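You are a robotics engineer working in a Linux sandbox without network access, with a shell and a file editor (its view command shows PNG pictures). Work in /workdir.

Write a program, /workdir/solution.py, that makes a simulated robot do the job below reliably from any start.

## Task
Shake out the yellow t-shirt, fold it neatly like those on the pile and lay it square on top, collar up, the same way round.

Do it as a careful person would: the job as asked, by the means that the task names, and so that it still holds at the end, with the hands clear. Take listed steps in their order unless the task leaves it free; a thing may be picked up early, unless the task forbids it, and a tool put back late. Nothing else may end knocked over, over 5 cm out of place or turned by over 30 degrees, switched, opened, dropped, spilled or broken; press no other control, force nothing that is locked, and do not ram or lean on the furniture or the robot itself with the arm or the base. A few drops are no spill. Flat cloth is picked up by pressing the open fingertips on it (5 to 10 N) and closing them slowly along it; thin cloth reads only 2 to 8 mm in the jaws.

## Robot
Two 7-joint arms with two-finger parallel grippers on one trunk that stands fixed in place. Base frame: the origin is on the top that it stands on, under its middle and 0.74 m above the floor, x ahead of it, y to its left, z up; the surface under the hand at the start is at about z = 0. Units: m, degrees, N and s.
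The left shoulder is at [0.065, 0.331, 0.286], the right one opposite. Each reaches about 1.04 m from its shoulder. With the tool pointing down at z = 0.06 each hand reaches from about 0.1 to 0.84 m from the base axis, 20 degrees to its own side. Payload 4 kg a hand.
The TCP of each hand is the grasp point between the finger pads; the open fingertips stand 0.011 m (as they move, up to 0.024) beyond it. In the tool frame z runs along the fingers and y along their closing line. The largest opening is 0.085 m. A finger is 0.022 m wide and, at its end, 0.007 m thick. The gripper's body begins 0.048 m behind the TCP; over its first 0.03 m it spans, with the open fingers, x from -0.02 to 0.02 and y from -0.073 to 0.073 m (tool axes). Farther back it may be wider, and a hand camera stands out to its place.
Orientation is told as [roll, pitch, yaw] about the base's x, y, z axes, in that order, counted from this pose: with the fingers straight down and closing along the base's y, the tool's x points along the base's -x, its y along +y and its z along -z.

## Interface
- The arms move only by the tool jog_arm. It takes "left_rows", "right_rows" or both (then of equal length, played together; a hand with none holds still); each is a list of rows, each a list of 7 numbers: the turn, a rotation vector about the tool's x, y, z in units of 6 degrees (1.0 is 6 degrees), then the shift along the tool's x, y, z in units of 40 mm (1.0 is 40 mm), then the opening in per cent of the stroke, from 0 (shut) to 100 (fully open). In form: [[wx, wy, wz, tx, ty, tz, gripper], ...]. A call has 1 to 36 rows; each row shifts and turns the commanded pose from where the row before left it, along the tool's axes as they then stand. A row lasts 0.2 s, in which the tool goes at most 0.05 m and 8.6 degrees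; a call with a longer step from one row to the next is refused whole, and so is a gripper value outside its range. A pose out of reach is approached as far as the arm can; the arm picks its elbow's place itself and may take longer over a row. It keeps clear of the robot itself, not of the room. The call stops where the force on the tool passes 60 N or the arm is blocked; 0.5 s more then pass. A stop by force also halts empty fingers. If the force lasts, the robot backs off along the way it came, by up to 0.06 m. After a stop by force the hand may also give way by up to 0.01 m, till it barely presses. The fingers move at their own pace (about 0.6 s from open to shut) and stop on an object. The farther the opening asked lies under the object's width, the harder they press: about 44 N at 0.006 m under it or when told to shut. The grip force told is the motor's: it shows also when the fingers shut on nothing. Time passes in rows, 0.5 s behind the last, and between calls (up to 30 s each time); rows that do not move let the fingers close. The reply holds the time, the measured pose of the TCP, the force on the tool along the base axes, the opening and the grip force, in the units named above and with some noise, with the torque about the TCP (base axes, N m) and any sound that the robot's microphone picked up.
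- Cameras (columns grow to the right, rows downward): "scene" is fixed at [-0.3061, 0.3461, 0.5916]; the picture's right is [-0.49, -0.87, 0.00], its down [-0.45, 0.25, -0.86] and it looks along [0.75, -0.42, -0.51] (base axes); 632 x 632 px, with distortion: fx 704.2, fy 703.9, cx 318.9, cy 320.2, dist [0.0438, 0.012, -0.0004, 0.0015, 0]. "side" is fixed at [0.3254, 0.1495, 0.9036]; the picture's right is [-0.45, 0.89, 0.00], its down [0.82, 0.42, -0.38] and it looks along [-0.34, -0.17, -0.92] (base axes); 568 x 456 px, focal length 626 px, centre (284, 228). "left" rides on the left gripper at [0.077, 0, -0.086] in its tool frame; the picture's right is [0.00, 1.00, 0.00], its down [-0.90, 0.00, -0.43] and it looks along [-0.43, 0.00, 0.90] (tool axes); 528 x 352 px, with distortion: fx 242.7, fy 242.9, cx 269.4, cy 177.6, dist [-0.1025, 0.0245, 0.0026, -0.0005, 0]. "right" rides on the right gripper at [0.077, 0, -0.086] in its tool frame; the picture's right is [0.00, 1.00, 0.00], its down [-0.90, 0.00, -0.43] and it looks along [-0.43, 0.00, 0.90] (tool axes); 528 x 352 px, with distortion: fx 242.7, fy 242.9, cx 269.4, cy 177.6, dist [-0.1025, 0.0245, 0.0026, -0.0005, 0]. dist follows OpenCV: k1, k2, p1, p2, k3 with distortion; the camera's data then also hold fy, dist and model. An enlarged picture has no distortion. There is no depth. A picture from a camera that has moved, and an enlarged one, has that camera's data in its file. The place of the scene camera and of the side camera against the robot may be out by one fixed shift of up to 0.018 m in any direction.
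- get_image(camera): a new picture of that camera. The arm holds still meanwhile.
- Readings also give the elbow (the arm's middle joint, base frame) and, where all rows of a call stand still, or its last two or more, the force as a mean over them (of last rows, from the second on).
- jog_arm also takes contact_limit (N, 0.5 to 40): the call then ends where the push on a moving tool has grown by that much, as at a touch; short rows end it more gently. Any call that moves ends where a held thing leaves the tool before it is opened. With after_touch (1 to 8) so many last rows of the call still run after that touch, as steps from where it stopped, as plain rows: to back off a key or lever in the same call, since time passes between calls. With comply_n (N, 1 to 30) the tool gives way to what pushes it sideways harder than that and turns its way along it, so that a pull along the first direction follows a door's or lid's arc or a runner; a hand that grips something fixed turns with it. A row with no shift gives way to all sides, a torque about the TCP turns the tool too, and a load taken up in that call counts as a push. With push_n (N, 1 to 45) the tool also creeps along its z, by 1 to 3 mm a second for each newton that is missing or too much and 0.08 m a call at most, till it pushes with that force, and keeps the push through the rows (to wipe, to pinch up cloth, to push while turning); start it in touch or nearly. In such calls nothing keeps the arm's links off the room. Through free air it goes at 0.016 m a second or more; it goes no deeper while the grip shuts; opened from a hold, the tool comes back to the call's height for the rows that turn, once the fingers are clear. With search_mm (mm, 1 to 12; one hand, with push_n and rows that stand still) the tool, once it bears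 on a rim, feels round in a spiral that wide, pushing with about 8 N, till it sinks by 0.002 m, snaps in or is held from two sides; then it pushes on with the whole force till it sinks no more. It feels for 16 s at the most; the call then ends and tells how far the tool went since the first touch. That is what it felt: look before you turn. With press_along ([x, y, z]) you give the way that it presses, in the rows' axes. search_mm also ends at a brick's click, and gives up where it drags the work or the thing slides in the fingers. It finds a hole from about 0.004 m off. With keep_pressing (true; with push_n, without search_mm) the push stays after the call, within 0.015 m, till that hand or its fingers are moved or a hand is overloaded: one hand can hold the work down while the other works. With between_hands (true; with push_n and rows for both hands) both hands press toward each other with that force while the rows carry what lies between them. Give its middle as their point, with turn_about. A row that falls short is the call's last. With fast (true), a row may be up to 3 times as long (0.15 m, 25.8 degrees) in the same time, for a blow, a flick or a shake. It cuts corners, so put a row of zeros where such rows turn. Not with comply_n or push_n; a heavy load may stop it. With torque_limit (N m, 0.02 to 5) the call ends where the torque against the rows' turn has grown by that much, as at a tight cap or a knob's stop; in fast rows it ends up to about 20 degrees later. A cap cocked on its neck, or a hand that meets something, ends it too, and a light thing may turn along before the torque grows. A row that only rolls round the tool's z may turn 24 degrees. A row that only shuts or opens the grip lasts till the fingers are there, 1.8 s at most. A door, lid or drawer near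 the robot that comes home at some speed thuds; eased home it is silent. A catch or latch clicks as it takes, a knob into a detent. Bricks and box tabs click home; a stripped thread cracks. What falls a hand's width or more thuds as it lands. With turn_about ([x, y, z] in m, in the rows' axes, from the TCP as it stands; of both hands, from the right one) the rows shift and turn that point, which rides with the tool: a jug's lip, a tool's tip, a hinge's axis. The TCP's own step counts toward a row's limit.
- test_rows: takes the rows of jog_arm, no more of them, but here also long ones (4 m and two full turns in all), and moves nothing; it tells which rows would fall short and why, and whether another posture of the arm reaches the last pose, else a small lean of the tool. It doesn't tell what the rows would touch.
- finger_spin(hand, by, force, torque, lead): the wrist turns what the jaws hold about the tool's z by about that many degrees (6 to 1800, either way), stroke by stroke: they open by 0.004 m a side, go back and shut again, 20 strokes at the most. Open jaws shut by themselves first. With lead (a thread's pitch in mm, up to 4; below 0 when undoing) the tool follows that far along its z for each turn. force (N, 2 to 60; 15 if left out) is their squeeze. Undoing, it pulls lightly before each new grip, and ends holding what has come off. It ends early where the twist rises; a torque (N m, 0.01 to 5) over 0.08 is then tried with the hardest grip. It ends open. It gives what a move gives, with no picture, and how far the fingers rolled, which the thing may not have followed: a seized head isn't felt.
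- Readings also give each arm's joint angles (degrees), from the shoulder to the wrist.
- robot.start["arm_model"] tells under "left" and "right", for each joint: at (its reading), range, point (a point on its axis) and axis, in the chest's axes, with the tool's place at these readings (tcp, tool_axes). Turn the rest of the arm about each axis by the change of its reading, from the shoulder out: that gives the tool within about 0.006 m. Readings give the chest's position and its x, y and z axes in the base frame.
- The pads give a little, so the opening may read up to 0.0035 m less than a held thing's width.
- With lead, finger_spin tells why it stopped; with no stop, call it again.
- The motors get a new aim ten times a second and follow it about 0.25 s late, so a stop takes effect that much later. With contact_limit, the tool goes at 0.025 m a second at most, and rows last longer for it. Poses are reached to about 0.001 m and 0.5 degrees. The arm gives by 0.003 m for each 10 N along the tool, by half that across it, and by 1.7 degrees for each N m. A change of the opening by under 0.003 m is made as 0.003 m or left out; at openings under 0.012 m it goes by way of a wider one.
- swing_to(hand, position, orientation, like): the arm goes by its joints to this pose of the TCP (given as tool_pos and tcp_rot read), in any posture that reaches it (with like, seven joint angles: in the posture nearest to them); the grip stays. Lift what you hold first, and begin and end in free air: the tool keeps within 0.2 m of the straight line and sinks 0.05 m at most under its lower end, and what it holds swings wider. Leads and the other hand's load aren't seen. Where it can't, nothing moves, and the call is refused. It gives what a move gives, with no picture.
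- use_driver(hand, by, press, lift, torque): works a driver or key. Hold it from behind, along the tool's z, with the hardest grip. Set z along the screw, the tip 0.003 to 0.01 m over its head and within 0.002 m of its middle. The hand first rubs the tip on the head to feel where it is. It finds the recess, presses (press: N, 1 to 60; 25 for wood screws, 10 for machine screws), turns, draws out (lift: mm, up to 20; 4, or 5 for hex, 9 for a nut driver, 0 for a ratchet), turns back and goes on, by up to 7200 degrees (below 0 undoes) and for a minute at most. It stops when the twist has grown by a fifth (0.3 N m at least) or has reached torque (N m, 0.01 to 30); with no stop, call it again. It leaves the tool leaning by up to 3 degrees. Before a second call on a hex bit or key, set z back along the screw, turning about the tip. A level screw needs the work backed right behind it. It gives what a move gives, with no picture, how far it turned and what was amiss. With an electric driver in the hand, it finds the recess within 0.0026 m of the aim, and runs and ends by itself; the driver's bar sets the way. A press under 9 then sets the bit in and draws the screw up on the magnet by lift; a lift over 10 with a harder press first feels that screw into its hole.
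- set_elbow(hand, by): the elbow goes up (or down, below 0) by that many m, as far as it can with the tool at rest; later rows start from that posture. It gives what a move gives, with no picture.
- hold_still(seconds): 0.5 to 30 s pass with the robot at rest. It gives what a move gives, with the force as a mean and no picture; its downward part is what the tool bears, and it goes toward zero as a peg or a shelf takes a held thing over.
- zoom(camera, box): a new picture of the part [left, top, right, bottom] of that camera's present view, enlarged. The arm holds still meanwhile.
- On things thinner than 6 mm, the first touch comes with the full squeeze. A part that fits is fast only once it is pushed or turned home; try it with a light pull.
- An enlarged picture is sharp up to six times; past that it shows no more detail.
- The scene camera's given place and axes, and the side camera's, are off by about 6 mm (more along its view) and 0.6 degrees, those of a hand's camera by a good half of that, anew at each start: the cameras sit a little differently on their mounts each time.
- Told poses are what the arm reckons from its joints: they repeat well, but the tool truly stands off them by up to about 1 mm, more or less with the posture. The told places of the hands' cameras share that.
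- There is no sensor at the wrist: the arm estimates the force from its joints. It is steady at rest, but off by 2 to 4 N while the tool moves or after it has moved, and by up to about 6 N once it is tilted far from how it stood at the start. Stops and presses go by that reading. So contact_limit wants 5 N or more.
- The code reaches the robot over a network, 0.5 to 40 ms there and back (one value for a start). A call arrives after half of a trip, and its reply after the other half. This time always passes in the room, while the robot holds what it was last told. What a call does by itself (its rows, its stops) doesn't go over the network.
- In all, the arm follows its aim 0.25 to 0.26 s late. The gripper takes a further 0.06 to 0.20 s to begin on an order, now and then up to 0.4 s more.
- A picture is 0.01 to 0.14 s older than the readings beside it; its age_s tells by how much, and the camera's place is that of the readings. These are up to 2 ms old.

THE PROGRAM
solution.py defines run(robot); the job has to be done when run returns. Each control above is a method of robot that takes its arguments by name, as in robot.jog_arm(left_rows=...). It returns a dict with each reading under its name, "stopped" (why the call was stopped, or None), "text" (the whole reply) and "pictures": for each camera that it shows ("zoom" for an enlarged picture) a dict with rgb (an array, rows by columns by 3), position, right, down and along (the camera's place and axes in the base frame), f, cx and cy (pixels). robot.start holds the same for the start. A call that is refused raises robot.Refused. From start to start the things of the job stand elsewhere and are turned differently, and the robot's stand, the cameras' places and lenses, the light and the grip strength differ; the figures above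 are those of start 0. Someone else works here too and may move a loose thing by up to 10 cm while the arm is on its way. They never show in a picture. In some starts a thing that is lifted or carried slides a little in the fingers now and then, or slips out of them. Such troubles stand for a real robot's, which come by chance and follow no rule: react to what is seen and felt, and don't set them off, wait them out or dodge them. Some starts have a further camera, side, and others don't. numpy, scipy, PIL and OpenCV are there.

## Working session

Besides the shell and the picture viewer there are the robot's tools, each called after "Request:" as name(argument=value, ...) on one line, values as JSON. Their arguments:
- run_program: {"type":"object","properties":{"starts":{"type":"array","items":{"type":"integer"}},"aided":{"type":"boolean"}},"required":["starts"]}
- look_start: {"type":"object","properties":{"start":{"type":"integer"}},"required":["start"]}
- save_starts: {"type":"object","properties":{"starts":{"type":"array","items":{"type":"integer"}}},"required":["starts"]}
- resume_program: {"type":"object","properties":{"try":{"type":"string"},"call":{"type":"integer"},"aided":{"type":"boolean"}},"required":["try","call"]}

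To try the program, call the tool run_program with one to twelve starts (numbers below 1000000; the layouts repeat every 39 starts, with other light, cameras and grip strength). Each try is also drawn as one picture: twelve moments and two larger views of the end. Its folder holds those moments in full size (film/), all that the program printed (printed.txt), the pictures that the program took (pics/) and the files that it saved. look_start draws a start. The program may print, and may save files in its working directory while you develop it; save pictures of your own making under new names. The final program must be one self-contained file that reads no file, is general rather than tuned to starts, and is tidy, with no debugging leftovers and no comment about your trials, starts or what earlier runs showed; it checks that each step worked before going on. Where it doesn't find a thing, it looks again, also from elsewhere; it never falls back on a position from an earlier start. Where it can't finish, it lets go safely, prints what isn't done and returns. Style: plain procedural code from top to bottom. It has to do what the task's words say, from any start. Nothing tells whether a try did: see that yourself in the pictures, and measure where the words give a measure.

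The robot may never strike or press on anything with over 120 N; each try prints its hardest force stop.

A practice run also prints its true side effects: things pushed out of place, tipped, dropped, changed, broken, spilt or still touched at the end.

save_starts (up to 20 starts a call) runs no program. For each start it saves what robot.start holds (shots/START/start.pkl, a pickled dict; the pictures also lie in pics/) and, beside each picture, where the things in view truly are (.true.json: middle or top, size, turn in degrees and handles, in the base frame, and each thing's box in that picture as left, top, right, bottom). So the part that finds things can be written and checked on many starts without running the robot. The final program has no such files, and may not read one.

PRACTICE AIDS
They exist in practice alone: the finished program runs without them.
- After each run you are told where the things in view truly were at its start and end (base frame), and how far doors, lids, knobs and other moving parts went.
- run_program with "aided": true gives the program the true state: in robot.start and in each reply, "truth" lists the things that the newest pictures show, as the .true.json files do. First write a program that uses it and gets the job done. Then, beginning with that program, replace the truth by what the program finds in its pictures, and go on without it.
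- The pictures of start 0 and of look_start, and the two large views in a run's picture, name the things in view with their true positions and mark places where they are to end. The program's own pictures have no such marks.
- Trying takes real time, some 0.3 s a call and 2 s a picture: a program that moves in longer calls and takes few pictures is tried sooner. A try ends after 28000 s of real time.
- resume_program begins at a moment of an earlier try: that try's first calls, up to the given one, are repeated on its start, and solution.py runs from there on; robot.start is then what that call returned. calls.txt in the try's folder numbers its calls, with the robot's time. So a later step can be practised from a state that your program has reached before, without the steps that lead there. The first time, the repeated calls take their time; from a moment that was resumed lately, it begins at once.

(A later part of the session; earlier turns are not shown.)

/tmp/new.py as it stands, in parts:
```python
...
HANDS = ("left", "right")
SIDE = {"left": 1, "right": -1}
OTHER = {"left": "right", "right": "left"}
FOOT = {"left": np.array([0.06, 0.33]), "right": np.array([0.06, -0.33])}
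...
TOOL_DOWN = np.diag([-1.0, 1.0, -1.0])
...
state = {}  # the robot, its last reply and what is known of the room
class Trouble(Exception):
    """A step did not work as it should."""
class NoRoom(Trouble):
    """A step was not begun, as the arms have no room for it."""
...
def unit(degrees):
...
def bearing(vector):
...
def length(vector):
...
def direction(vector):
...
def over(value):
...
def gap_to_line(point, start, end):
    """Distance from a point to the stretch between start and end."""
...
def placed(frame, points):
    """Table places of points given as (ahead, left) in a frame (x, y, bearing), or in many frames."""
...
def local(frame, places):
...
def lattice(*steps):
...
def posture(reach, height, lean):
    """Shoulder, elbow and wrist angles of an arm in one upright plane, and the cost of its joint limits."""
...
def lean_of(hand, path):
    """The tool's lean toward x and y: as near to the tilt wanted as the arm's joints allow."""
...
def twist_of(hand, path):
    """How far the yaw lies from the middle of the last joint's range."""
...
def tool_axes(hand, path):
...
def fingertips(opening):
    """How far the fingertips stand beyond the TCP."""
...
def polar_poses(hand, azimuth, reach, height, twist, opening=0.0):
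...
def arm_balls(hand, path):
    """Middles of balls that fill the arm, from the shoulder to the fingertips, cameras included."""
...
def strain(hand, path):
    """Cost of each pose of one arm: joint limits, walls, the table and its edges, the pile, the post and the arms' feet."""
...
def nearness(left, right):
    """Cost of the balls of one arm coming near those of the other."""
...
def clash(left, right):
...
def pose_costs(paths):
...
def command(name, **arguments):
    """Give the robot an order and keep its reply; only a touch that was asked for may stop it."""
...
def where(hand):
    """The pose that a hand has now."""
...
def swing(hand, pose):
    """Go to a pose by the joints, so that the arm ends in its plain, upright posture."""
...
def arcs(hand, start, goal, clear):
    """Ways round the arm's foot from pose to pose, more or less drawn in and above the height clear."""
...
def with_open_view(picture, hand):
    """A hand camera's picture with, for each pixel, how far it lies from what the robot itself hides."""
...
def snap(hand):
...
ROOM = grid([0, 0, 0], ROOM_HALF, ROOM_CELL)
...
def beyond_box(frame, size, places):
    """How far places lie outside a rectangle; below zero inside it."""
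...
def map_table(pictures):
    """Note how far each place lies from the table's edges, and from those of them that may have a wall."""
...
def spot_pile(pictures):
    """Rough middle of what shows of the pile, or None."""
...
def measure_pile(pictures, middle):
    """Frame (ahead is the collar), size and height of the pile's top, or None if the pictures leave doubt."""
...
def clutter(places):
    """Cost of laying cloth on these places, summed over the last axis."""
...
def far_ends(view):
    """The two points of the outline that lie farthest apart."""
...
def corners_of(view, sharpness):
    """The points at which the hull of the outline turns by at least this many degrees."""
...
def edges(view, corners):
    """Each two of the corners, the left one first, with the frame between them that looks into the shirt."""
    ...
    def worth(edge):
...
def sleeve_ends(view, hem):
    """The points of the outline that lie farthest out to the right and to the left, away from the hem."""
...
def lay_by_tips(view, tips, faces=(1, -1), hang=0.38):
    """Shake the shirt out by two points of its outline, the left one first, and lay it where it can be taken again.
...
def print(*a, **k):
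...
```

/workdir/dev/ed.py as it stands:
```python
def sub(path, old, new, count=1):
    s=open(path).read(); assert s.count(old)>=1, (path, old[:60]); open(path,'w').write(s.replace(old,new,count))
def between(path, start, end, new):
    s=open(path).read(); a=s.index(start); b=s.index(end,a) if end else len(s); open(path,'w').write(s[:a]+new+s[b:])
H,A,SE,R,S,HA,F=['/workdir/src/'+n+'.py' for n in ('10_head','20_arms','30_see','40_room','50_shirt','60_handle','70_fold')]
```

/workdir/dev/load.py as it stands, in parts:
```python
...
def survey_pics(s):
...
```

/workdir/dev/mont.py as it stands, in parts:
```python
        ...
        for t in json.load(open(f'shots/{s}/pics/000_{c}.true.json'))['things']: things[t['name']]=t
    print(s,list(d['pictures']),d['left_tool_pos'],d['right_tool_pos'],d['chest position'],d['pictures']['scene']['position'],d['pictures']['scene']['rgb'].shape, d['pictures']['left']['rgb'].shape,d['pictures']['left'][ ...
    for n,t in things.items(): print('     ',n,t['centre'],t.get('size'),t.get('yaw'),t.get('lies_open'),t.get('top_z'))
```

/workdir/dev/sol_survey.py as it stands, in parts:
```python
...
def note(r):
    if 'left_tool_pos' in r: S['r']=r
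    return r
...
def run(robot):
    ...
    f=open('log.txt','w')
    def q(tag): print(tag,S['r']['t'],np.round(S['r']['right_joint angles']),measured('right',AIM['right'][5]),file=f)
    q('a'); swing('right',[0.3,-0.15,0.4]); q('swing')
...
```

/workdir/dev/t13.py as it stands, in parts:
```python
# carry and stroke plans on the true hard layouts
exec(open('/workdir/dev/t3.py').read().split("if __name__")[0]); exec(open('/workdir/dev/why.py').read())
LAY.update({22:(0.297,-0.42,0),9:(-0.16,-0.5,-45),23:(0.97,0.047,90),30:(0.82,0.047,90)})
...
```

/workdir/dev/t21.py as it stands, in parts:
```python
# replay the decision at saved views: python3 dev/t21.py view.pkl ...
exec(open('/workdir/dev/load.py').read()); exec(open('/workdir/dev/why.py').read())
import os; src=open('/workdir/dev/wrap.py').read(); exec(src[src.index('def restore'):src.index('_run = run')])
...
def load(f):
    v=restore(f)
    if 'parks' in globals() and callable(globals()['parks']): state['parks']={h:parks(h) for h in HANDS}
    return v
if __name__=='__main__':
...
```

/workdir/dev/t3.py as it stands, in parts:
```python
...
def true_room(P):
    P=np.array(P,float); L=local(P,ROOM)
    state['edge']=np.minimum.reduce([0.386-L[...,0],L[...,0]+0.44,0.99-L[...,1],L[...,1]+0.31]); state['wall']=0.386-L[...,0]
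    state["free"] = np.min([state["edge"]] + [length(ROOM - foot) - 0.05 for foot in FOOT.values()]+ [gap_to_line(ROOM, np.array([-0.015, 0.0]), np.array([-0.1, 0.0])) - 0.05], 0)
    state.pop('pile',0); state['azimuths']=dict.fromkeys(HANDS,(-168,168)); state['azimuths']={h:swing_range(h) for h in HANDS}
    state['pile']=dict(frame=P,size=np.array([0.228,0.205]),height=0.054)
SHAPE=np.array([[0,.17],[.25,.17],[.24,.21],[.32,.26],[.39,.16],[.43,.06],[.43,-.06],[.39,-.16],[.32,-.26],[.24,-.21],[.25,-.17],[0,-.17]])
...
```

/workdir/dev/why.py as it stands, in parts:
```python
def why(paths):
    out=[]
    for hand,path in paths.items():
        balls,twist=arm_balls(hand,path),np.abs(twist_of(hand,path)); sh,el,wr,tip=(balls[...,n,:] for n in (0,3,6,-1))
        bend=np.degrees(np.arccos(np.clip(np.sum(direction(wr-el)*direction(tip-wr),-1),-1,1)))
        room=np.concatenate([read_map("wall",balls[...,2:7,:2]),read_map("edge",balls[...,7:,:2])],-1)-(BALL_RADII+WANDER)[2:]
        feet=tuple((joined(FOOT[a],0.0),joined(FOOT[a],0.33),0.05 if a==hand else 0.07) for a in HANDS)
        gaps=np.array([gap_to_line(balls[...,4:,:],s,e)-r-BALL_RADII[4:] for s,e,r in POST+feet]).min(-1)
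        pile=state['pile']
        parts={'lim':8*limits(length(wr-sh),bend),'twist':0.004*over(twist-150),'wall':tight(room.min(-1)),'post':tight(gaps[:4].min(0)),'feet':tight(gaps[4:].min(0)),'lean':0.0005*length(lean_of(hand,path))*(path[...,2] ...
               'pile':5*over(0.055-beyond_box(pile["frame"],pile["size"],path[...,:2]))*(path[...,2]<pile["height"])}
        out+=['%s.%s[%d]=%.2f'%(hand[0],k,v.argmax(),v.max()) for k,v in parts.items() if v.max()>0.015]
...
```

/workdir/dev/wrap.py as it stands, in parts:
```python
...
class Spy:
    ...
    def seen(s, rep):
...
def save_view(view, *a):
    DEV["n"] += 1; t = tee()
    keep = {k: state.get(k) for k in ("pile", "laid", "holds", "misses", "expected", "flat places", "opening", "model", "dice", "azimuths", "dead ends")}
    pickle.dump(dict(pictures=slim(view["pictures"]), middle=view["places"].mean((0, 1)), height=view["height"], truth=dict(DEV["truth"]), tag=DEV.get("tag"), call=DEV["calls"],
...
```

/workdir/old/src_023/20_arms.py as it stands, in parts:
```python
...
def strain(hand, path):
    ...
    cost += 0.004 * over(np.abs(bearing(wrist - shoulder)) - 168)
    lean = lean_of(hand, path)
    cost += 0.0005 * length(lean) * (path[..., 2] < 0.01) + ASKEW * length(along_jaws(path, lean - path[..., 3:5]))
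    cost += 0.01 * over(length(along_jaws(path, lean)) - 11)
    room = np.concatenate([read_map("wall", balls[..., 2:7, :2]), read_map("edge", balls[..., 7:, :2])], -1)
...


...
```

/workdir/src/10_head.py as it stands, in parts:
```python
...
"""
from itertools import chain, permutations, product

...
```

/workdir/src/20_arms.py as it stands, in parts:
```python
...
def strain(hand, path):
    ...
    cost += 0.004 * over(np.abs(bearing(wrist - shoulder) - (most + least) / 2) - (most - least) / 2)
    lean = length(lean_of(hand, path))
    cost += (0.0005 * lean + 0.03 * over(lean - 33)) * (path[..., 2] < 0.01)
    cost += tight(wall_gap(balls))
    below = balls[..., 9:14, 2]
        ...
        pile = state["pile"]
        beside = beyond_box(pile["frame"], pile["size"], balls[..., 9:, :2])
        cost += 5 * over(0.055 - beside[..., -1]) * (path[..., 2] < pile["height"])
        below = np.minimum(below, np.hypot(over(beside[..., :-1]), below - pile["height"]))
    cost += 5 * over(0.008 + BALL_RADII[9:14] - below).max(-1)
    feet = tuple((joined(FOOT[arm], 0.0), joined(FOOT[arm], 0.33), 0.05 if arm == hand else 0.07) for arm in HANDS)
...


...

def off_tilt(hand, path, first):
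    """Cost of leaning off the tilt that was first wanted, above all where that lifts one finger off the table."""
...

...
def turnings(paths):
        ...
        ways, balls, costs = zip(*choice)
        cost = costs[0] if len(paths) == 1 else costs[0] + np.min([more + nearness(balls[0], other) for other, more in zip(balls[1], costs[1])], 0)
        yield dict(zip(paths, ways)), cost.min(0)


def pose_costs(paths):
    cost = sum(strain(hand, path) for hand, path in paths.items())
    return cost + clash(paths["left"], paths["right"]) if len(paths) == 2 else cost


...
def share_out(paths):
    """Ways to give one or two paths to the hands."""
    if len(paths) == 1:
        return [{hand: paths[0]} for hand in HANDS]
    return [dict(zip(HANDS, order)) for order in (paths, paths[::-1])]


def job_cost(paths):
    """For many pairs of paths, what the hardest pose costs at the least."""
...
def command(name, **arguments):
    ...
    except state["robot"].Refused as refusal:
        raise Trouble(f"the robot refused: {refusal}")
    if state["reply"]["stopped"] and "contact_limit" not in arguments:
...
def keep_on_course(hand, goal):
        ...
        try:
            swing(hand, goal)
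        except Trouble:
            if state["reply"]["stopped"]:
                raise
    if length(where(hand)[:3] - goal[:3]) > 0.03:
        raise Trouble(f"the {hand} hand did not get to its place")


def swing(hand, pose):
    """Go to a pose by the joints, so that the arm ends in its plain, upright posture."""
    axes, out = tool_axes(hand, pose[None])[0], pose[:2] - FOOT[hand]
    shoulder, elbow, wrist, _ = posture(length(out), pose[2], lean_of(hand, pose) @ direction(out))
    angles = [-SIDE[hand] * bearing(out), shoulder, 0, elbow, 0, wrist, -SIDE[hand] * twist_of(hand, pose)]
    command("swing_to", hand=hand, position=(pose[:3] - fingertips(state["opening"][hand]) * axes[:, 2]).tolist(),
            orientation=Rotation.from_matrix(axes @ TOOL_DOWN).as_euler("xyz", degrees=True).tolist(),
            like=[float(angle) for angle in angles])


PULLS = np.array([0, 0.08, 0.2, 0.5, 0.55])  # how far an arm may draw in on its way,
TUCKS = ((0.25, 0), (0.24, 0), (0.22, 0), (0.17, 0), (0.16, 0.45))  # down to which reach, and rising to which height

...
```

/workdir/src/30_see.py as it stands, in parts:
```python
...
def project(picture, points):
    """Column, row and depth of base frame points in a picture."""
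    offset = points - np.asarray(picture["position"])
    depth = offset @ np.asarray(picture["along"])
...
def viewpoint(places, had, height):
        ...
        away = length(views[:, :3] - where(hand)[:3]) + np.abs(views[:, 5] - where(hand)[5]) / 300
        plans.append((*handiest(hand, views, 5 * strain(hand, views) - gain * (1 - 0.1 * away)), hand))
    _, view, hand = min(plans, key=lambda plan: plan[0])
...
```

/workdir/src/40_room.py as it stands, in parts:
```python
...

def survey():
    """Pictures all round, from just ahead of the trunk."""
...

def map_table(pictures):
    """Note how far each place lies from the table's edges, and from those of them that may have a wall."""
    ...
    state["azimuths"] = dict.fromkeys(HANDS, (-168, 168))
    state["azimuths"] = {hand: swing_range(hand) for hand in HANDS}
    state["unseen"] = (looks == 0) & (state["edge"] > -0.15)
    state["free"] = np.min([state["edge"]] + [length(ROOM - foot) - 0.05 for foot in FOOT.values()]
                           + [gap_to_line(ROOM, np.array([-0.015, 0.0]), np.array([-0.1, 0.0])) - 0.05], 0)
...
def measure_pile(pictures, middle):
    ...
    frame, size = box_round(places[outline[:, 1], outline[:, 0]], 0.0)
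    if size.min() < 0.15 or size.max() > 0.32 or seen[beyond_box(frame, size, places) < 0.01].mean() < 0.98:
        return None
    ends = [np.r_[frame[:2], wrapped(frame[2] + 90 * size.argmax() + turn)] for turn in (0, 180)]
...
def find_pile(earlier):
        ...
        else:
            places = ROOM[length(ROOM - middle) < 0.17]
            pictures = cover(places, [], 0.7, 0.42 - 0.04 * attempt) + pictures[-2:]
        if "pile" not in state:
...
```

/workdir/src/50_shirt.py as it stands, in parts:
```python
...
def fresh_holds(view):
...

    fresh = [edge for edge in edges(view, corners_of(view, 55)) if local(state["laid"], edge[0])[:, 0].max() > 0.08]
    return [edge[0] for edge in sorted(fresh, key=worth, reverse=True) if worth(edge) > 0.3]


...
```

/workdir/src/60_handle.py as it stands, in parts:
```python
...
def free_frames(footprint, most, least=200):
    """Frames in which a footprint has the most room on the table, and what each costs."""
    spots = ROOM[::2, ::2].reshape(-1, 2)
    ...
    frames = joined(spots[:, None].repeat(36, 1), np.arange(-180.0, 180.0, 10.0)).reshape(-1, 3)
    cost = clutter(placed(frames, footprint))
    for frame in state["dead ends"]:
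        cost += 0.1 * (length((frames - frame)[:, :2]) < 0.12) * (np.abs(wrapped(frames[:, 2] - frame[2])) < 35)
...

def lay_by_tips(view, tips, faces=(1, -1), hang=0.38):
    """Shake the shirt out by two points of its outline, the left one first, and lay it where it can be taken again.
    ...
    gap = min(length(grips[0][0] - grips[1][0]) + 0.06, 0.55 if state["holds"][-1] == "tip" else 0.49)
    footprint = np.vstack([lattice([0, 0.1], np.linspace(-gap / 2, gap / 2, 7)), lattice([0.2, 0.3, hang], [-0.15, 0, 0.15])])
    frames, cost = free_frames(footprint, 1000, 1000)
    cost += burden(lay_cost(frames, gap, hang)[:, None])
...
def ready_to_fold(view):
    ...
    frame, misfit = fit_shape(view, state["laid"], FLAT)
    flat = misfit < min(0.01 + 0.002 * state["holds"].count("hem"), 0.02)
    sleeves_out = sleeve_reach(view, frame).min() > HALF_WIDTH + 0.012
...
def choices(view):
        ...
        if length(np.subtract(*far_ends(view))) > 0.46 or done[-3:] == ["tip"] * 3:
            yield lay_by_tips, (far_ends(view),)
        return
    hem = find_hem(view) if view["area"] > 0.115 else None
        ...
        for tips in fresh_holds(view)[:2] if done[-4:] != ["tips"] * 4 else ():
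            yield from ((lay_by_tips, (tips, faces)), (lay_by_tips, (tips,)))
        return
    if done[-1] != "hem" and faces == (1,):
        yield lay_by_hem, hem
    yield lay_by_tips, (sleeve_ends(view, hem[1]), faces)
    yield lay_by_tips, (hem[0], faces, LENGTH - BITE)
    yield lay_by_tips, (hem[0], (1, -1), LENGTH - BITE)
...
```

View /workdir/v/a.png

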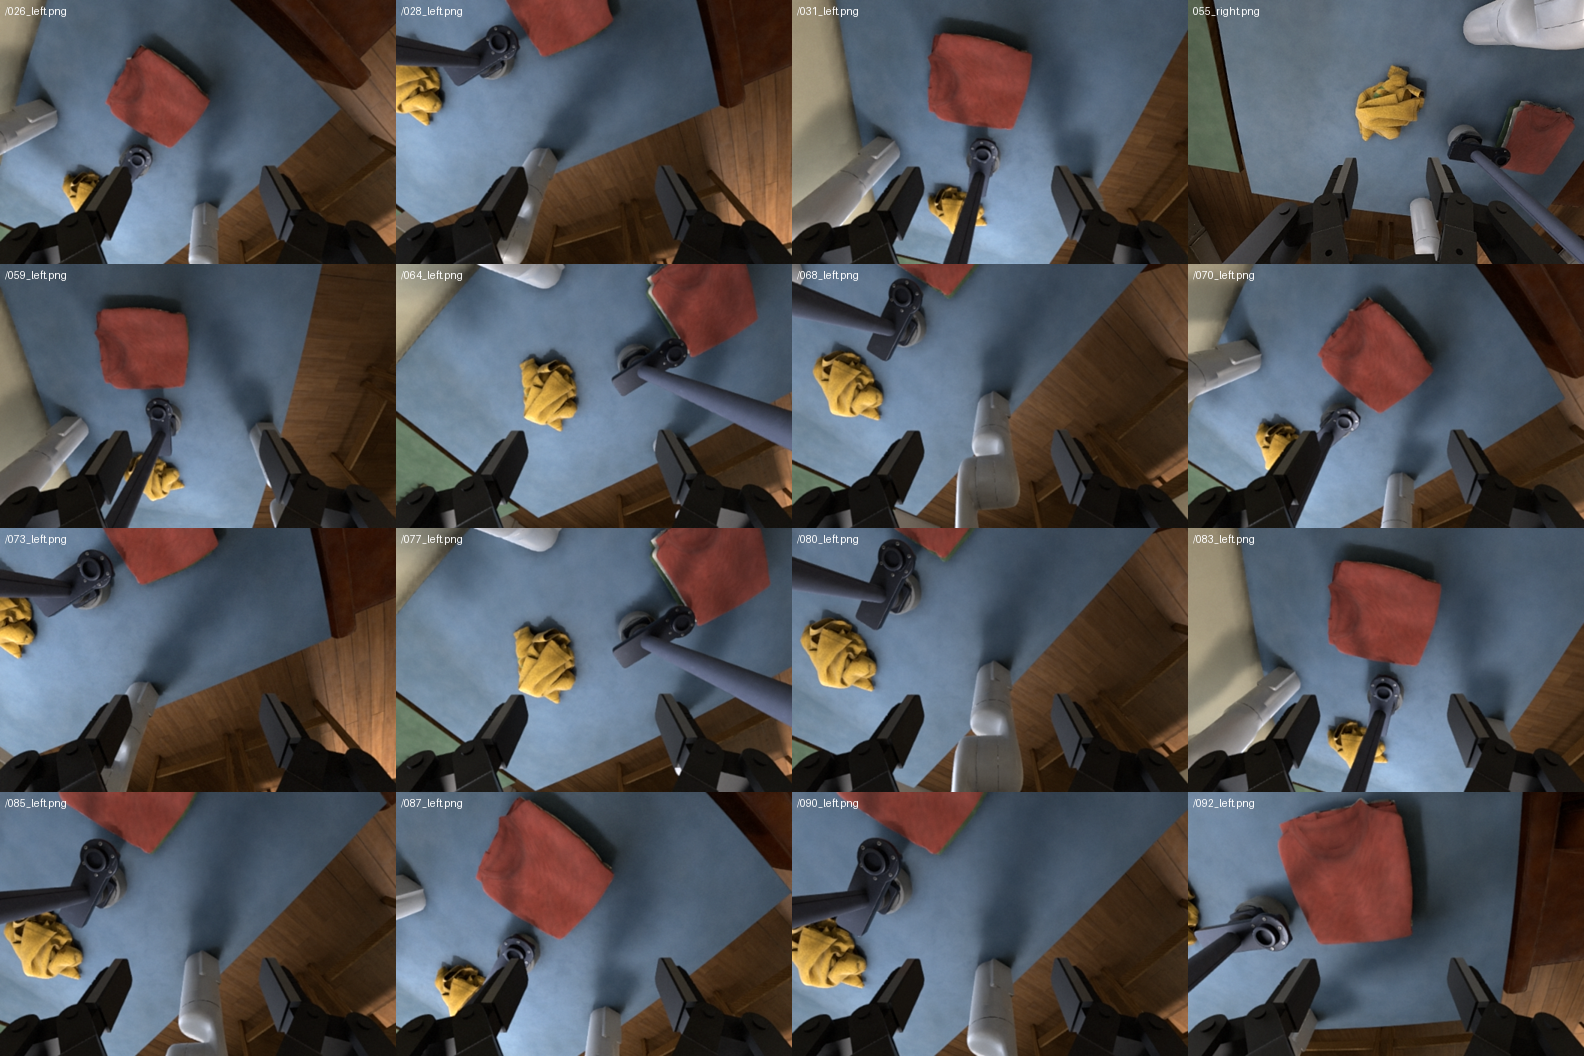

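```bash
cd /workdir; python3 - <<'E'
exec(open('/workdir/dev/load.py').read())
from PIL import Image
P=[]
for f in sorted(glob.glob('shots/*/start.pkl')):
    d=pickle.load(open(f,'rb')); P.append(np.r_[d['left_tool_pos'],d['right_tool_pos'],d['left_joint angles'][6],d['right_joint angles'][6]])
P=np.array(P); print(len(P)); print(P.min(0)); print(P.max(0)); print(P.std(0))
for f in glob.glob('runs/0[23]*/pics/000_left.json')[:1]: print(json.load(open(f)).keys())
Q=np.array([np.r_[json.load(open(f))['position'],json.load(open(f.replace('left','right')))['position']] for f in glob.glob('runs/0*/pics/000_left.json')]); print(len(Q),Q.min(0),Q.max(0))
E
cat runs/031_start144/pics/059_left.json | head -c 600
```

```text
39
[   0.265   -0.089    0.261    0.262   -0.396    0.271 -159.6   -144.2  ]
[  0.542   0.487   0.371   0.544   0.002   0.368 156.1   146.1  ]
[  0.055   0.141   0.036   0.05    0.113   0.032 135.499  61.544]
dict_keys(['position', 'right', 'down', 'along', 'f', 'cx', 'cy', 'fy', 'dist', 'model', 'age_s'])
104 [ 0.153 -0.09   0.346  0.186 -0.391  0.349] [0.464 0.527 0.456 0.418 0.051 0.454]
{"position": [-0.3174, 0.097, 0.5165], "right": [-0.0423, 0.9991, 0.0006], "down": [0.9018, 0.0379, 0.4306], "along": [0.4302, 0.0188, -0.9025], "f": 242.7, "cx": 269.4, "cy": 177.6, "fy": 242.9, "dist": [-0.1025, 0.0245, 0.0026, -0.0005, 0], "model": "radial", "age_s": 0.032}
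```

```bash
cd /workdir; grep -h -o -E " e0\.[0-9]+" runs/023_*/log.txt runs/031_*/log.txt | sort | uniq -c | tr '\n' ' '; echo; grep -E " e0\.(1[0-9]|2[0-9]|3)" runs/023_*/log.txt runs/031_*/log.txt | grep -v closed | sed 's/runs.//;s/.log.txt//;s/F\[[^]]*\]//g;s/  */ /g' | cut -c1-170 | head -40
```

```text
    326  e0.00     544  e0.01     238  e0.02     110  e0.03      47  e0.04      25  e0.05      10  e0.06       7  e0.07       2  e0.08       1  e0.09       2  e0.10       2  e0.11       1  e0.14       3  e0.15       1  e0.16       1  e0.17       1  e0.21       1  e0.23       2  e0.26       2  e0.29 
023_start89: 528 3500 #200 pinched l[ 0.102 0.109 0.002 242.704] w4.0/26 e0.29 r[ 0.497 0.13 0.005 -24.9 ] w6.4/25 e0.01
031_start117: 356 1434 #117 release l[ 0.325 0.165 0.026 90.3 ] w3.2/39 e0.14
031_start117: 358 1449 #118 let go l[ 0.355 0.161 0.032 88.999] w42.4/0 e0.15 r[ 0.35 -0.252 0.42 -165.2 ] w85.3/0 e0.00
031_start117: 407 1748 #132 let go l[ 0.24 0.24 0.404 44.2 ] w2.7/32 e0.23 r[ 0.283 -0.307 0.423 -174.099] w84.8/0 e0.05
031_start117: 667 2843 #210 release l[-0.279 0.146 0.029 90.101] w3.5/32 e0.17
031_start120: 528 2514 #181 let go l[ 0.277 0.313 0.347 231.6 ] w42.5/0 e0.03 r[ 0.182 -0.19 0.248 -128.811] w42.9/0 e0.11
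031_start124: 312 1184 #93 stretched 0.507 l[ 0.499 0.082 0.48 76.3 ] w3.2/15 e0.02 r[ 0.168 -0.317 0.477 -141.932] w3.6/31 e0.16
031_start126: 202 695 #67 stretched 0.533 l[ 0.139 0.252 0.48 156.264] w3.5/32 e0.10 r[ 0.411 -0.219 0.475 -71.906] w5.1/23 e0.01
031_start126: 274 1024 #95 release l[ 0.237 0.289 0.012 59.068] w3.5/25 e0.02 r[ -0.015 -0.149 0.011 -137.375] w3.5/31 e0.11
031_start129: 168 652 #54 release l[-0.235 0.225 0.025 79.8 ] w2.8/32 e0.10
031_start129: 308 1379 #102 NOT HELD l[ -0.037 0.464 0.479 299.083] w0.0/20 e0.26 r[ 0.227 0.005 0.479 -87.461] w6.4/7 e0.01
031_start129: 308 1379 #102 let go l[ -0.037 0.464 0.479 299.083] w0.0/20 e0.26 r[ 0.227 0.005 0.479 -87.461] w6.4/7 e0.01
031_start129: 413 1918 #132 release l[ 0.367 0.105 0.027 80. ] w3.2/31 e0.21
031_start140: 461 1860 #177 pinched l[ 0.514 0.062 0.006 270.994] w9.3/34 e0.03 r[ 0.518 -0.093 0.011 -88.23 ] w8.3/29 e0.15
```

```bash
cd /workdir; python3 - <<'E'
exec(open('/workdir/dev/ed.py').read())
sub(H,'from itertools import chain','from contextlib import suppress\nfrom itertools import chain')
# pile margin
sub(A,'''    lean = length(lean_of(hand, path))
    cost += (0.0005 * lean + 0.03 * over(lean - 33)) * (path[..., 2] < 0.01)
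''','''    lean = lean_of(hand, path)
    cost += (0.0005 * length(lean) + 0.03 * over(length(lean) - 33)) * (path[..., 2] < 0.01)
''')
sub(A,'''        beside = beyond_box(pile["frame"], pile["size"], balls[..., 9:, :2])
        cost += 5 * over(0.055 - beside[..., -1]) * (path[..., 2] < pile["height"])
        below = np.minimum(below, np.hypot(over(beside[..., :-1]), below - pile["height"]))
''','''        knuckles = (path[..., :2] - 0.0007 * lean)[..., None, :] + 0.043 * unit(path[..., 5:6] + [90, -90])
        cost += 5 * over(0.055 - beyond_box(pile["frame"], pile["size"], knuckles).min(-1)) * (path[..., 2] < pile["height"])
        beside = beyond_box(pile["frame"], pile["size"], balls[..., 9:14, :2])
        below = np.minimum(below, np.hypot(over(beside), below - pile["height"]))
''')
# crowding
sub(A,'''def off_tilt(''','''def crowding(hand, balls):
    """Cost of one arm coming near the other, which waits wherever it is least in the way."""
    return np.min([nearness(balls, waiting) for waiting in state["waiting"][OTHER[hand]]], 0)


def off_tilt(''')
sub(A,'''        cost = costs[0] if len(paths) == 1 else costs[0] + np.min([more + nearness(balls[0], other) for other, more in zip(balls[1], costs[1])], 0)
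        yield dict(zip(paths, ways)), cost.min(0)
''','''        if len(paths) == 1:
            company = crowding(*paths, balls[0])
        else:
            company = np.min([more + nearness(balls[0], other) for other, more in zip(balls[1], costs[1])], 0)
        yield dict(zip(paths, ways)), (costs[0] + company).min(0)
''')
sub(A,'''    cost = sum(strain(hand, path) for hand, path in paths.items())
    return cost + clash(paths["left"], paths["right"]) if len(paths) == 2 else cost
''','''    cost, balls = sum(strain(hand, path) for hand, path in paths.items()), [arm_balls(hand, path) for hand, path in paths.items()]
    return cost + (crowding(*paths, *balls) if len(paths) == 1 else nearness(*balls))
''')
sub(A,'''        raise Trouble(f"the robot refused: {refusal}")''','''        raise NoRoom(f"the robot refused: {refusal}")''')
sub(A,'''        try:
            swing(hand, goal)
        except Trouble:
            if state["reply"]["stopped"]:
                raise
''','''        swing(hand, goal)
''')
between(A,'def swing(hand, pose):','PULLS = ','''def swing(hand, pose):
    """Go to a pose by the joints, if the robot finds a way, so that the arm ends in its plain, upright posture."""
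    axes, out = tool_axes(hand, pose[None])[0], pose[:2] - FOOT[hand]
    shoulder, elbow, wrist, _ = posture(length(out), pose[2], lean_of(hand, pose) @ direction(out))
    angles = [-SIDE[hand] * bearing(out), shoulder, 0, elbow, 0, wrist, -SIDE[hand] * twist_of(hand, pose)]
    with suppress(NoRoom):
        command("swing_to", hand=hand, position=(pose[:3] - fingertips(state["opening"][hand]) * axes[:, 2]).tolist(),
                orientation=Rotation.from_matrix(axes @ TOOL_DOWN).as_euler("xyz", degrees=True).tolist(),
                like=[float(angle) for angle in angles])


''')
sub(SE,'5 * strain(hand, views) - gain','5 * pose_costs({hand: views}) - gain')
between(R,'def survey():','def map_table(','''def home(hand, twist=0.0):
    return polar_poses(hand, -40 * SIDE[hand], 0.277, 0.43, twist, 100.0)


def survey():
    """Pictures all round, from just ahead of the trunk; the hand that is more in the other's way goes first."""
    pictures = [snap(hand) for hand in HANDS]
    for hand in sorted(HANDS, key=lambda hand: SIDE[hand] * where(hand)[1]):
        way = np.sign(twist_of(hand, where(hand)) + 0.01)
        for twist in (120 * way, 0, -120 * way):
            swing(hand, home(hand, twist))
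            pictures.append(snap(hand))
    return pictures


def swing_range(hand):
    """The bearings between which an arm can swing without meeting a wall or the post."""
    azimuths, (reach, twist) = np.arange(-168, 169, 6), lattice([0.25, 0.32], [-90, 0, 90]).T
    goals = polar_poses(hand, azimuths[:, None], reach, 0.33, twist)
    ways = np.array([[arcs(hand, home(hand, twist_of(hand, goal)), goal, 0.13) for goal in row] for row in goals])
    free = azimuths[strain(hand, ways).max(-1).min((1, 2)) < 0.1]
    return min(free, default=0) - 6, max(free, default=0) + 6


def waiting_arms(hand):
    """The balls of an arm at the ends of the range in which it can wait, and in between."""
    waits = polar_poses(hand, np.arange(-165, 166, 15), 0.3, 0.33, 0.0)
    cost = strain(hand, waits)
    waits = waits[cost < cost.min() + 0.02]
    return np.float32(arm_balls(hand, waits[np.linspace(0, len(waits) - 1, 4).round().astype(int)]))


''')
sub(R,'''    state["azimuths"] = {hand: swing_range(hand) for hand in HANDS}
''','''    state["azimuths"] = {hand: swing_range(hand) for hand in HANDS}
    state["waiting"] = {hand: waiting_arms(hand) for hand in HANDS}
''')
sub(R,'''    if size.min() < 0.15 or size.max() > 0.32 or seen[beyond_box(frame, size, places) < 0.01].mean() < 0.98:
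''','''    rim, side = np.abs(beyond_box(frame, size, places) - 0.006) < 0.004, (bearing(local(frame, places)) + 45) // 90 % 4
    if size.min() < 0.15 or size.max() > 0.32 or min(seen[rim & (side == n)].mean() for n in range(4)) < 0.5:
''')
sub(R,'''            places = ROOM[length(ROOM - middle) < 0.17]
''','''            places = ROOM[(length(ROOM - middle) < 0.17) & (state["free"] > 0.05)]
''')
sub(R,'''    state["free"] = np.min([state["edge"]] + [length(ROOM - foot) - 0.05 for foot in FOOT.values()]
                           + [gap_to_line(ROOM, np.array([-0.015, 0.0]), np.array([-0.1, 0.0])) - 0.05], 0)
''','''    post = gap_to_line(ROOM, np.array([-0.015, 0.0]), np.array([-0.1, 0.0]))
    robot = np.min([post] + [length(ROOM - foot) for foot in FOOT.values()], 0) - 0.05
    state["free"] = np.min([state["edge"], robot, 3 * robot], 0)
''')
sub(HA,'''    cost = clutter(placed(frames, footprint))
''','''    places = placed(frames, footprint)
    cost = clutter(places) + 0.3 * over(-places[..., 0]).max(-1)
''')
sub(HA,'''    """Frames in which a footprint has the most room on the table, and what each costs."""''','''    """Frames in which a footprint has the most room on the table, if possible ahead of the trunk, and what each costs."""''')
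sub(HA,'''    footprint = np.vstack([lattice([0, 0.1], np.linspace(-gap / 2, gap / 2, 7)), lattice([0.2, 0.3, hang], [-0.15, 0, 0.15])])
''','''    footprint = np.vstack([lattice([0, 0.05, 0.1], np.linspace(-gap / 2, gap / 2, 9)),
                           lattice(np.linspace(0.16, hang, 4), np.linspace(-0.15, 0.15, 5))])
''')
sub(HA,'''0.01 + 0.002 * state["holds"].count("hem"), 0.02)''','''0.012 + 0.002 * state["holds"].count("hem"), 0.02)''')
sub(HA,'''            yield lay_by_tips, (far_ends(view),)
''','''            yield from ((lay_by_tips, (far_ends(view), (1, -1), hang)) for hang in (0.38, 0.33))
''')
sub(HA,'''            yield from ((lay_by_tips, (tips, faces)), (lay_by_tips, (tips,)))
''','''            yield from ((lay_by_tips, (tips, faces, 0.38)), (lay_by_tips, (tips, (1, -1), 0.34)))
''')
sub(HA,'''    yield lay_by_tips, (sleeve_ends(view, hem[1]), faces)
''','''    yield lay_by_tips, (sleeve_ends(view, hem[1]), faces, 0.38)
''')
sub(HA,'def lay_by_tips(view, tips, faces=(1, -1), hang=0.38):','def lay_by_tips(view, tips, faces, hang):')
sub(S,'''    fresh = [edge for edge in edges(view, corners_of(view, 55)) if local(state["laid"], edge[0])[:, 0].max() > 0.08]
    return [edge[0] for edge in sorted(fresh, key=worth, reverse=True) if worth(edge) > 0.3]
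''','''    for sharpness in (55, 38):
        fresh = [edge for edge in edges(view, corners_of(view, sharpness))
                 if local(state["laid"], edge[0])[:, 0].max() > 0.08 and worth(edge) > 0.3]
        if fresh:
            break
    return [edge[0] for edge in sorted(fresh, key=worth, reverse=True)]
''')
E
sed -i 's/"dice", "azimuths", "dead ends")/"dice", "azimuths", "dead ends", "waiting")/' dev/wrap.py; sed -n 1,30p dev/t3.py | cut -c1-250
```

```text
# planner on true layouts
exec(open('/workdir/dev/load.py').read())
LAY={0:(0.472,-0.264,45),2:(0.297,-0.37,0),4:(0.347,-0.27,0),19:(0.297,-0.27,0),5:(0.613,-0.405,45),7:(0.542,-0.335,45),12:(0.436,-0.158,45),16:(0.613,-0.335,45),17:(0.542,-0.405,45),18:(0.72,0.047,90),3:(-0.16,-0.23,-45),27:(-0.28,-0.04,-90)}
def true_room(P):
    P=np.array(P,float); L=local(P,ROOM)
    state['edge']=np.minimum.reduce([0.386-L[...,0],L[...,0]+0.44,0.99-L[...,1],L[...,1]+0.31]); state['wall']=0.386-L[...,0]
    state["free"] = np.min([state["edge"]] + [length(ROOM - foot) - 0.05 for foot in FOOT.values()]+ [gap_to_line(ROOM, np.array([-0.015, 0.0]), np.array([-0.1, 0.0])) - 0.05], 0)
    state.pop('pile',0); state['azimuths']=dict.fromkeys(HANDS,(-168,168)); state['azimuths']={h:swing_range(h) for h in HANDS}
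    state['pile']=dict(frame=P,size=np.array([0.228,0.205]),height=0.054)
SHAPE=np.array([[0,.17],[.25,.17],[.24,.21],[.32,.26],[.39,.16],[.43,.06],[.43,-.06],[.39,-.16],[.32,-.26],[.24,-.21],[.25,-.17],[0,-.17]])
def canvas():
    pts=grid([0.3,0,0],0.65,0.003); im=np.zeros(pts.shape[:2]+(3,),np.uint8); im[read_map('free',pts)>0]=(90,110,140); im[beyond_box(state['pile']['frame'],state['pile']['size'],pts)<0]=(200,60,60)
    return im,lambda p:np.int32((p-pts[0,0])/0.003)
if __name__=='__main__':
  ims=[]
  for s,P in LAY.items():
    true_room(P); t=time.time(); frames,cost=flat_places(); t1=time.time()-t
    im,px=canvas(); out=[]
    for side,col in ((1,(255,255,0)),(-1,(0,255,0))):
        ac=across_of(unit(frames[:,2]+90*side))
        w=laying(frames,[(np.array([0.35,0.15]),0.),(np.array([0.35,-0.15]),0.)],ac,0.3,0.41)
        w={h:p[:,3:] for h,p in w.items()}
        c,n,paths=easiest([w],cost); out.append((round(c,3),round(cost[n],3),frames[n]))
        cv2.polylines(im,[px(placed(frames[n],SHAPE))],True,col,1)
    print(s,len(frames),'best fold cost',cost[0].round(3),frames[0],out,round(t1,1),round(time.time()-t,1))
    im=upright(im); cv2.putText(im,str(s),(5,25),0,0.8,(255,255,255),2); ims.append(im)
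  cv2.imwrite('v/a.png',np.vstack([np.hstack(ims[i:i+4]) for i in (0,4,8)])[:,:,::-1])
```

```bash
cd /workdir; python3 - <<'E'
exec(open('/workdir/dev/ed.py').read())
sub(R,'''    free = azimuths[strain(hand, ways).max(-1).min((1, 2)) < 0.1]
    return min(free, default=0) - 6, max(free, default=0) + 6
''','''    cost = strain(hand, ways).max(-1).min((1, 2))
    free = azimuths[cost < cost.min() + 0.1]
    return free.min() - 6, free.max() + 6
''')
sub('/workdir/dev/t3.py','''state['azimuths']={h:swing_range(h) for h in HANDS}
''','''state['azimuths']={h:swing_range(h) for h in HANDS}; state['waiting']={h:waiting_arms(h) for h in HANDS}
''')
sub('/workdir/dev/t3.py','''- 0.05], 0)
''','''- 0.05], 0); state['free']=np.where((state['free']<0)&(state['edge']>0),3*state['free'],state['free'])
''')
sub('/workdir/dev/t21.py','''    if 'parks' in globals() and callable(globals()['parks']): state['parks']={h:parks(h) for h in HANDS}
''','''    p=state.pop('pile'); state['azimuths']=dict.fromkeys(HANDS,(-168,168)); state['azimuths']={h:swing_range(h) for h in HANDS}; state['waiting']={h:waiting_arms(h) for h in HANDS}; state['pile']=p
    state['free']=np.where((state['free']<0)&(state['edge']>0),3*state['free'],state['free'])
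''')
sub('/workdir/dev/why.py','''5*over(0.055-beyond_box(pile["frame"],pile["size"],path[...,:2]))''','''5*over(0.055-beyond_box(pile["frame"],pile["size"],(path[..., :2] - 0.0007 * lean_of(hand,path))[..., None, :] + 0.043 * unit(path[..., 5:6] + [90, -90])).min(-1))''')
E
python3 - <<'E'
exec(open('/workdir/dev/load.py').read())
for s in (0,3,9,27,12,18,30,23,7,17,5,19,2,22):
    try: pics=survey_pics(s)
    except Exception as e: print(s,e); continue
    t=time.time(); map_table(pics); 
    print(s,{h:(int(a),int(b)) for h,(a,b) in state['azimuths'].items()},[bearing(state['waiting'][h][:,-1,:2]-FOOT[h]).round().astype(int).tolist() for h in HANDS],'%.1f s'%(time.time()-t))
# 144's second look
state['reply']={}
import PIL.Image
def pic(f):
    d=json.load(open(f+'.json')); d['rgb']=np.array(PIL.Image.open(f+'.png').convert('RGB')); return d
pics=survey_pics(27); map_table(pics)
arm_points=lambda arm: np.array([[5.,5,5]]*6)
for names in (['059'],['064','070'],['083'],['087','092']):
    ps=[with_open_view(pic('runs/031_start144/pics/%s_left'%n),'left') for n in names]
    state['pile']={'frame':np.array([-0.223,-0.047,-90.]),'size':np.array([0.23,0.202]),'height':0.06}
    print(names,measure_pile(ps,spot_pile(ps)))
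E
```

```text
0 {'left': (-174, 96), 'right': (-60, 150)} [[-165, -90, -60, -15], [-45, 0, 60, 135]] 0.8 s
3 {'left': (-174, 84), 'right': (24, 102)} [[-150, -60, 0, 60], [45, 60, 75, 90]] 1.0 s
9 {'left': (-138, 18), 'right': (-174, 174)} [[-90, -60, -45, -15], [-165, 30, 90, 165]] 0.9 s
27 {'left': (-174, 6), 'right': (-18, 108)} [[-165, -90, -60, -15], [0, 0, 15, 15]] 0.8 s
12 {'left': (-174, 174), 'right': (-48, 138)} [[-165, -90, -30, 165], [-30, 15, 45, 90]] 0.8 s
18 {'left': (-108, 18), 'right': (-6, 174)} [[-15, -15, 0, 0], [15, 45, 75, 135]] 0.8 s
30 {'left': (-108, 18), 'right': (-6, 132)} [[-15, -15, 0, 0], [15, 45, 60, 90]] 0.9 s
23 {'left': (-108, 18), 'right': (-6, 108)} [[-15, -15, 0, 0], [15, 45, 60, 90]] 0.8 s
7 [Errno 2] No such file or directory: '/workdir/runs/007_start7/shots.pkl'
17 [Errno 2] No such file or directory: '/workdir/runs/007_start17/shots.pkl'
5 {'left': (-144, 6), 'right': (-60, 150)} [[-90, -60, -45, -15], [-45, 0, 60, 135]] 0.8 s
19 [Errno 2] No such file or directory: '/workdir/runs/007_start19/shots.pkl'
2 [Errno 2] No such file or directory: '/workdir/runs/007_start2/shots.pkl'
22 [Errno 2] No such file or directory: '/workdir/runs/007_start22/shots.pkl'
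['059'] {'frame': array([ -0.223,  -0.049, -88.919]), 'size': array([0.23 , 0.206]), 'height': 0.06}
['064', '070'] {'frame': array([ -0.214,  -0.051, -90.   ]), 'size': array([0.23 , 0.212]), 'height': 0.06}
['083'] {'frame': array([ -0.223,  -0.051, -90.   ]), 'size': array([0.228, 0.204]), 'height': 0.06}
['087', '092'] {'frame': array([ -0.218,  -0.048, -88.898]), 'size': array([0.228, 0.206]), 'height': 0.06}
```

```bash
cd /workdir; python3 dev/t21.py runs/031_start117/view0[34789].pkl runs/031_start117/view10.pkl runs/031_start120/view0[46].pkl runs/031_start147/view12.pkl runs/031_start135/view06.pkl 2>&1 | cut -c1-230 > /tmp/a.txt & python3 dev/t16.py 0 7 17 19 18 4 2>&1 | cut -c1-120 > /tmp/b.txt; wait; cat /tmp/a.txt; cat /tmp/b.txt | awk '/^[0-9]/{print;next} /frame/{printf "\n%s\n",$0;next} {printf "%s |",$0}' | sed 's/     / /g'
```

```text
031_start117/view03.pkl ['tip', 'tip'] far 0.56 area 0.072 {'left': (np.int64(-174), np.int64(6)), 'right': (np.int64(-60), np.int64(150))}
    lay_by_tips OK 0.04 9 s
031_start117/view04.pkl ['tip', 'tip', 'tip'] far 0.56 area 0.073 
    lay_by_tips OK 0.051 9 s
031_start117/view07.pkl ['tip', 'tip', 'tip'] far 0.56 area 0.061 
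    WHY [0.01 0.01 0.   0.   0.01 0.08 0.01 0.   0.   0.   0.01] l.post[11]=0.17 l@[0.17 0.05] r.pile[17]=0.08 r@[ 0.19 -0.46] [array([0.167, 0.055]), array([ 0.188, -0.461])]
    lay_by_tips no room
    WHY [0.12 0.09 0.01 0.01 0.01 0.01 0.01 0.01 0.01 0.02 0.05] l@[0.17 0.05] r.twist[0]=0.10 r.post[20]=0.03 r.feet[13]=0.02 r@[ 0.19 -0.46] [array([0.167, 0.055]), array([ 0.188, -0.461])]
    lay_by_tips no room
031_start117/view08.pkl ['tip', 'tip', 'tip'] far 0.55 area 0.060 
    WHY [0.   0.   0.01 0.01 0.01 0.01 0.01 0.01 0.01 0.02 0.06] l@[0.32 0.17] r.post[20]=0.04 r@[ 0.71 -0.15] [array([0.317, 0.175]), array([ 0.708, -0.15 ])]
    lay_by_tips no room
    lay_by_tips OK 0.017 9 s
031_start117/view09.pkl ['tip', 'tip', 'tip'] far 0.53 area 0.061 
    lay_by_tips OK 0.037 9 s
031_start117/view10.pkl ['tip', 'tip', 'tip'] far 0.56 area 0.069 
    lay_by_tips OK 0.023 9 s
031_start120/view04.pkl ['tip', 'tip', 'tips'] far 0.53 area 0.114 
    lay_by_tips OK 0.06 7 s
031_start120/view06.pkl ['tips', 'tips', 'tips'] far 0.55 area 0.155 
    lay_by_tips OK 0.013 7 s
031_start147/view12.pkl ['tip', 'tips', 'tips'] far 0.56 area 0.142 
    WHY [0.13 0.   0.   0.01 0.02 0.01 0.01 0.01 0.   0.   0.  ] l.pile[0]=0.12 l@[0.65 0.13] r@[ 0.62 -0.16] [array([0.648, 0.132]), array([ 0.622, -0.158])]
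    lay_by_hem no room
    lay_by_tips OK 0.008 7 s
031_start135/view06.pkl ['tips', 'tips', 'tips'] far 0.58 area 0.142 
    WHY [0.08 0.   0.01 0.12 0.01 0.01 0.01 0.01 0.01 0.   0.01] l.wall[6]=0.11 l.pile[0]=0.07 l@[0.54 0.12] r@[ 0.52 -0.19] [array([0.537, 0.118]), array([ 0.525, -0.19 ])]
    lay_by_hem no room
    lay_by_tips OK 0.02 7 s
0 37 s

  frame [ 0.117 -0.239 56.555] 5.84 cramped 0.009
 lay NO 0.108@6.5 r.post[5]=0.07 | fold NO 0.060@0.0 r.post[0]=0.04 | fold ok 0.028@0.0  | fold ok 0.023@0.0  | fold ok 0.018@0.0  | fold ok 0.034@0.0 r.lean[0]=0.02 | carry NO 0.106@2.0 l.twist[2]=0.10 |
  frame [ 0.123 -0.241 60.097] 6.50 cramped 0.012
 lay NO 0.093@6.5 l.wall[1]=0.05 l.pile[7]=0.04 r.post[5]=0.08 | fold ok 0.037@8.0 r.twist[8]=0.03 | fold ok 0.037@8.0 r.twist[8]=0.03 | fold NO 0.052@0.0 r.pile[0]=0.04 | fold NO 0.050@0.0 r.pile[0]=0.04 | fold ok 0.037@0.0 r.lean[0]=0.02 | carry NO 0.093@2.0 l.twist[2]=0.08 |7 37 s

  frame [   0.484    0.135 -139.147] 2.40 cramped 0.000
 lay ok 0.013@7.0  | fold ok 0.007@0.0  | fold ok 0.007@0.0  | fold ok 0.018@0.0  | fold NO 0.096@0.0 r.post[0]=0.07 r.lean[0]=0.02 | fold ok 0.023@0.0  | carry ok 0.017@0.0  |
  frame [  0.188   0.234 -56.94 ] 3.73 cramped 0.000
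 lay ok 0.013@7.0  | fold ok 0.017@0.0  | fold ok 0.017@0.0  | fold ok 0.015@0.0  | fold ok 0.014@0.0  | fold ok 0.026@0.0  | carry ok 0.026@0.0  |17 35 s

  frame [  0.475  -0.19  136.659] 1.98 cramped 0.000
 lay ok 0.008@1.0  | fold ok 0.011@0.0  | fold ok 0.016@0.0  | fold ok 0.015@0.0  | fold ok 0.014@0.0  | fold ok 0.014@0.0  | carry ok 0.036@12.0 r.twist[12]=0.03 |
  frame [   0.559   -0.054 -151.836] 2.21 cramped 0.021
 lay NO 0.063@6.0 r.pile[6]=0.05 | fold NO 0.090@1.5 r.pile[2]=0.09 | fold ok 0.024@0.0  | fold ok 0.014@0.0  | fold ok 0.015@0.0  | fold ok 0.019@0.0  | carry ok 0.016@0.0  |19 36 s

  frame [   0.404    0.328 -116.538] 0.64 cramped 0.000
 lay ok 0.004@7.0  | fold ok 0.006@0.0  | fold ok 0.006@0.0  | fold ok 0.016@0.0  | fold ok 0.029@0.0  | fold ok 0.011@0.0  | carry ok 0.019@0.0  |
  frame [   0.424    0.325 -122.059] 0.65 cramped 0.000
 lay ok 0.007@1.0  | fold ok 0.007@0.0  | fold ok 0.007@0.0  | fold ok 0.013@0.0  | fold ok 0.013@0.0  | fold ok 0.012@8.0  | carry ok 0.019@0.0  |18 34 s

  frame [  0.403   0.251 -92.52 ] 0.58 cramped 0.000
 lay ok 0.009@1.0  | fold ok 0.016@0.0  | fold ok 0.020@0.0  | fold ok 0.010@0.0  | fold ok 0.010@0.0  | fold ok 0.013@0.0  | carry ok 0.017@0.0  |
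  frame [  0.398   0.249 -89.563] 0.79 cramped 0.000
 lay ok 0.009@1.0  | fold ok 0.033@0.0 r.lean[0]=0.02 | fold NO 0.061@0.0 r.lean[0]=0.02 r.pile[0]=0.03 | fold ok 0.010@0.0  | fold ok 0.010@0.0  | fold ok 0.013@0.0  | carry ok 0.017@0.0  |4 34 s

  frame [  0.437   0.344 -98.149] 0.65 cramped 0.000
 lay ok 0.007@1.0  | fold ok 0.008@0.0  | fold ok 0.008@0.0  | fold ok 0.008@0.0  | fold ok 0.006@0.0  | fold ok 0.012@0.0  | carry ok 0.017@0.0  |
  frame [   0.424    0.324 -122.132] 0.66 cramped 0.000
 lay ok 0.010@1.0  | fold ok 0.005@0.0  | fold ok 0.005@0.0  | fold ok 0.012@0.0  | fold ok 0.014@0.0  | fold ok 0.012@8.0  | carry ok 0.019@0.0  |
```

```bash
cd /workdir; grep -E "plan lay_by_hem|plan fold|plan carry|fit \[\[0, -1|azimuths|pile \{" /tmp/mock_start0/log.txt | cut -c1-200; cat src/*.py dev/wrap.py dev/wrap_why.py > /tmp/new.py; dev/mocks.sh 0 12;  grep -E "WHY" /tmp/mock_start0/log.txt | cut -c1-250 | head -20
```

```text
   30    1 #14 azimuths {'left': (np.int64(-168), np.int64(168)), 'right': (np.int64(-64), np.int64(152))}
   32    1 #16 azimuths {'left': (np.int64(-168), np.int64(168)), 'right': (np.int64(-64), np.int64(152))}
   32    2 #16 pile {'frame': array([ 0.472, -0.263, 45.   ]), 'size': array([0.226, 0.204]), 'height': np.float64(0.055000000000000014)} {}
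   49    3 #24 pile {'frame': array([ 0.471, -0.265, 45.   ]), 'size': array([0.231, 0.206]), 'height': np.float64(0.04749915160809543)} {}
  305  100 #133 fit [[0, -1], [1, 1]] [   0.427    0.207 -129.694] 0.009
  336  102 #147 fit [[0, -1], [1, 1]] [   0.411    0.223 -134.894] 0.048
  383  107 #171 pile {'frame': array([ 0.472, -0.265, 45.   ]), 'size': array([0.231, 0.205]), 'height': np.float64(0.04749915160809543)} {}
0 LLTT(h)(t)T(h)(t)THsshK. 1 sim time 519 holding 148 real 144
12 LLT(t)T(h)T(h)T(h)T(h)(t)(t)(t)LTHss(f)?(f)?! 0 sim time 560 holding 167 real 209
  201   74 #94 WHY lay_by_hem l.post[16]=0.09 l@[ 0.08 -0.11] r.pile[19]=0.12 r@[ 0.33 -0.26] leans [array([2., 3.]), array([2., 3.])] want [array([  2.,   3., 150.]), array([   2.,    3., -210.])]
  201   85 #94 WHY lay_by_tips l.post[13]=0.11 l@[0.18 0.23] r@[0.58 0.  ] leans [array([-9., 15.]), array([0., 0.])] want [array([ -9.,  15., 120.]), array([   0.,    0., -181.])]
  247  101 #115 WHY lay_by_hem l.post[16]=0.09 l@[ 0.23 -0.16] r.pile[19]=0.12 r@[ 0.49 -0.01] leans [array([-10.,  -6.]), array([-3.,  7.])] want [array([-10.,  -6., 210.]), array([  -3.,    7., -150.])]
  247  113 #115 WHY lay_by_tips l.wall[0]=0.30 l@[0.34 0.42] r@[-0.01  0.1 ] leans [array([ 1., 19.]), array([ 0., -8.])] want [array([16., 24., 66.]), array([  0.,  -8., -90.])]
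```

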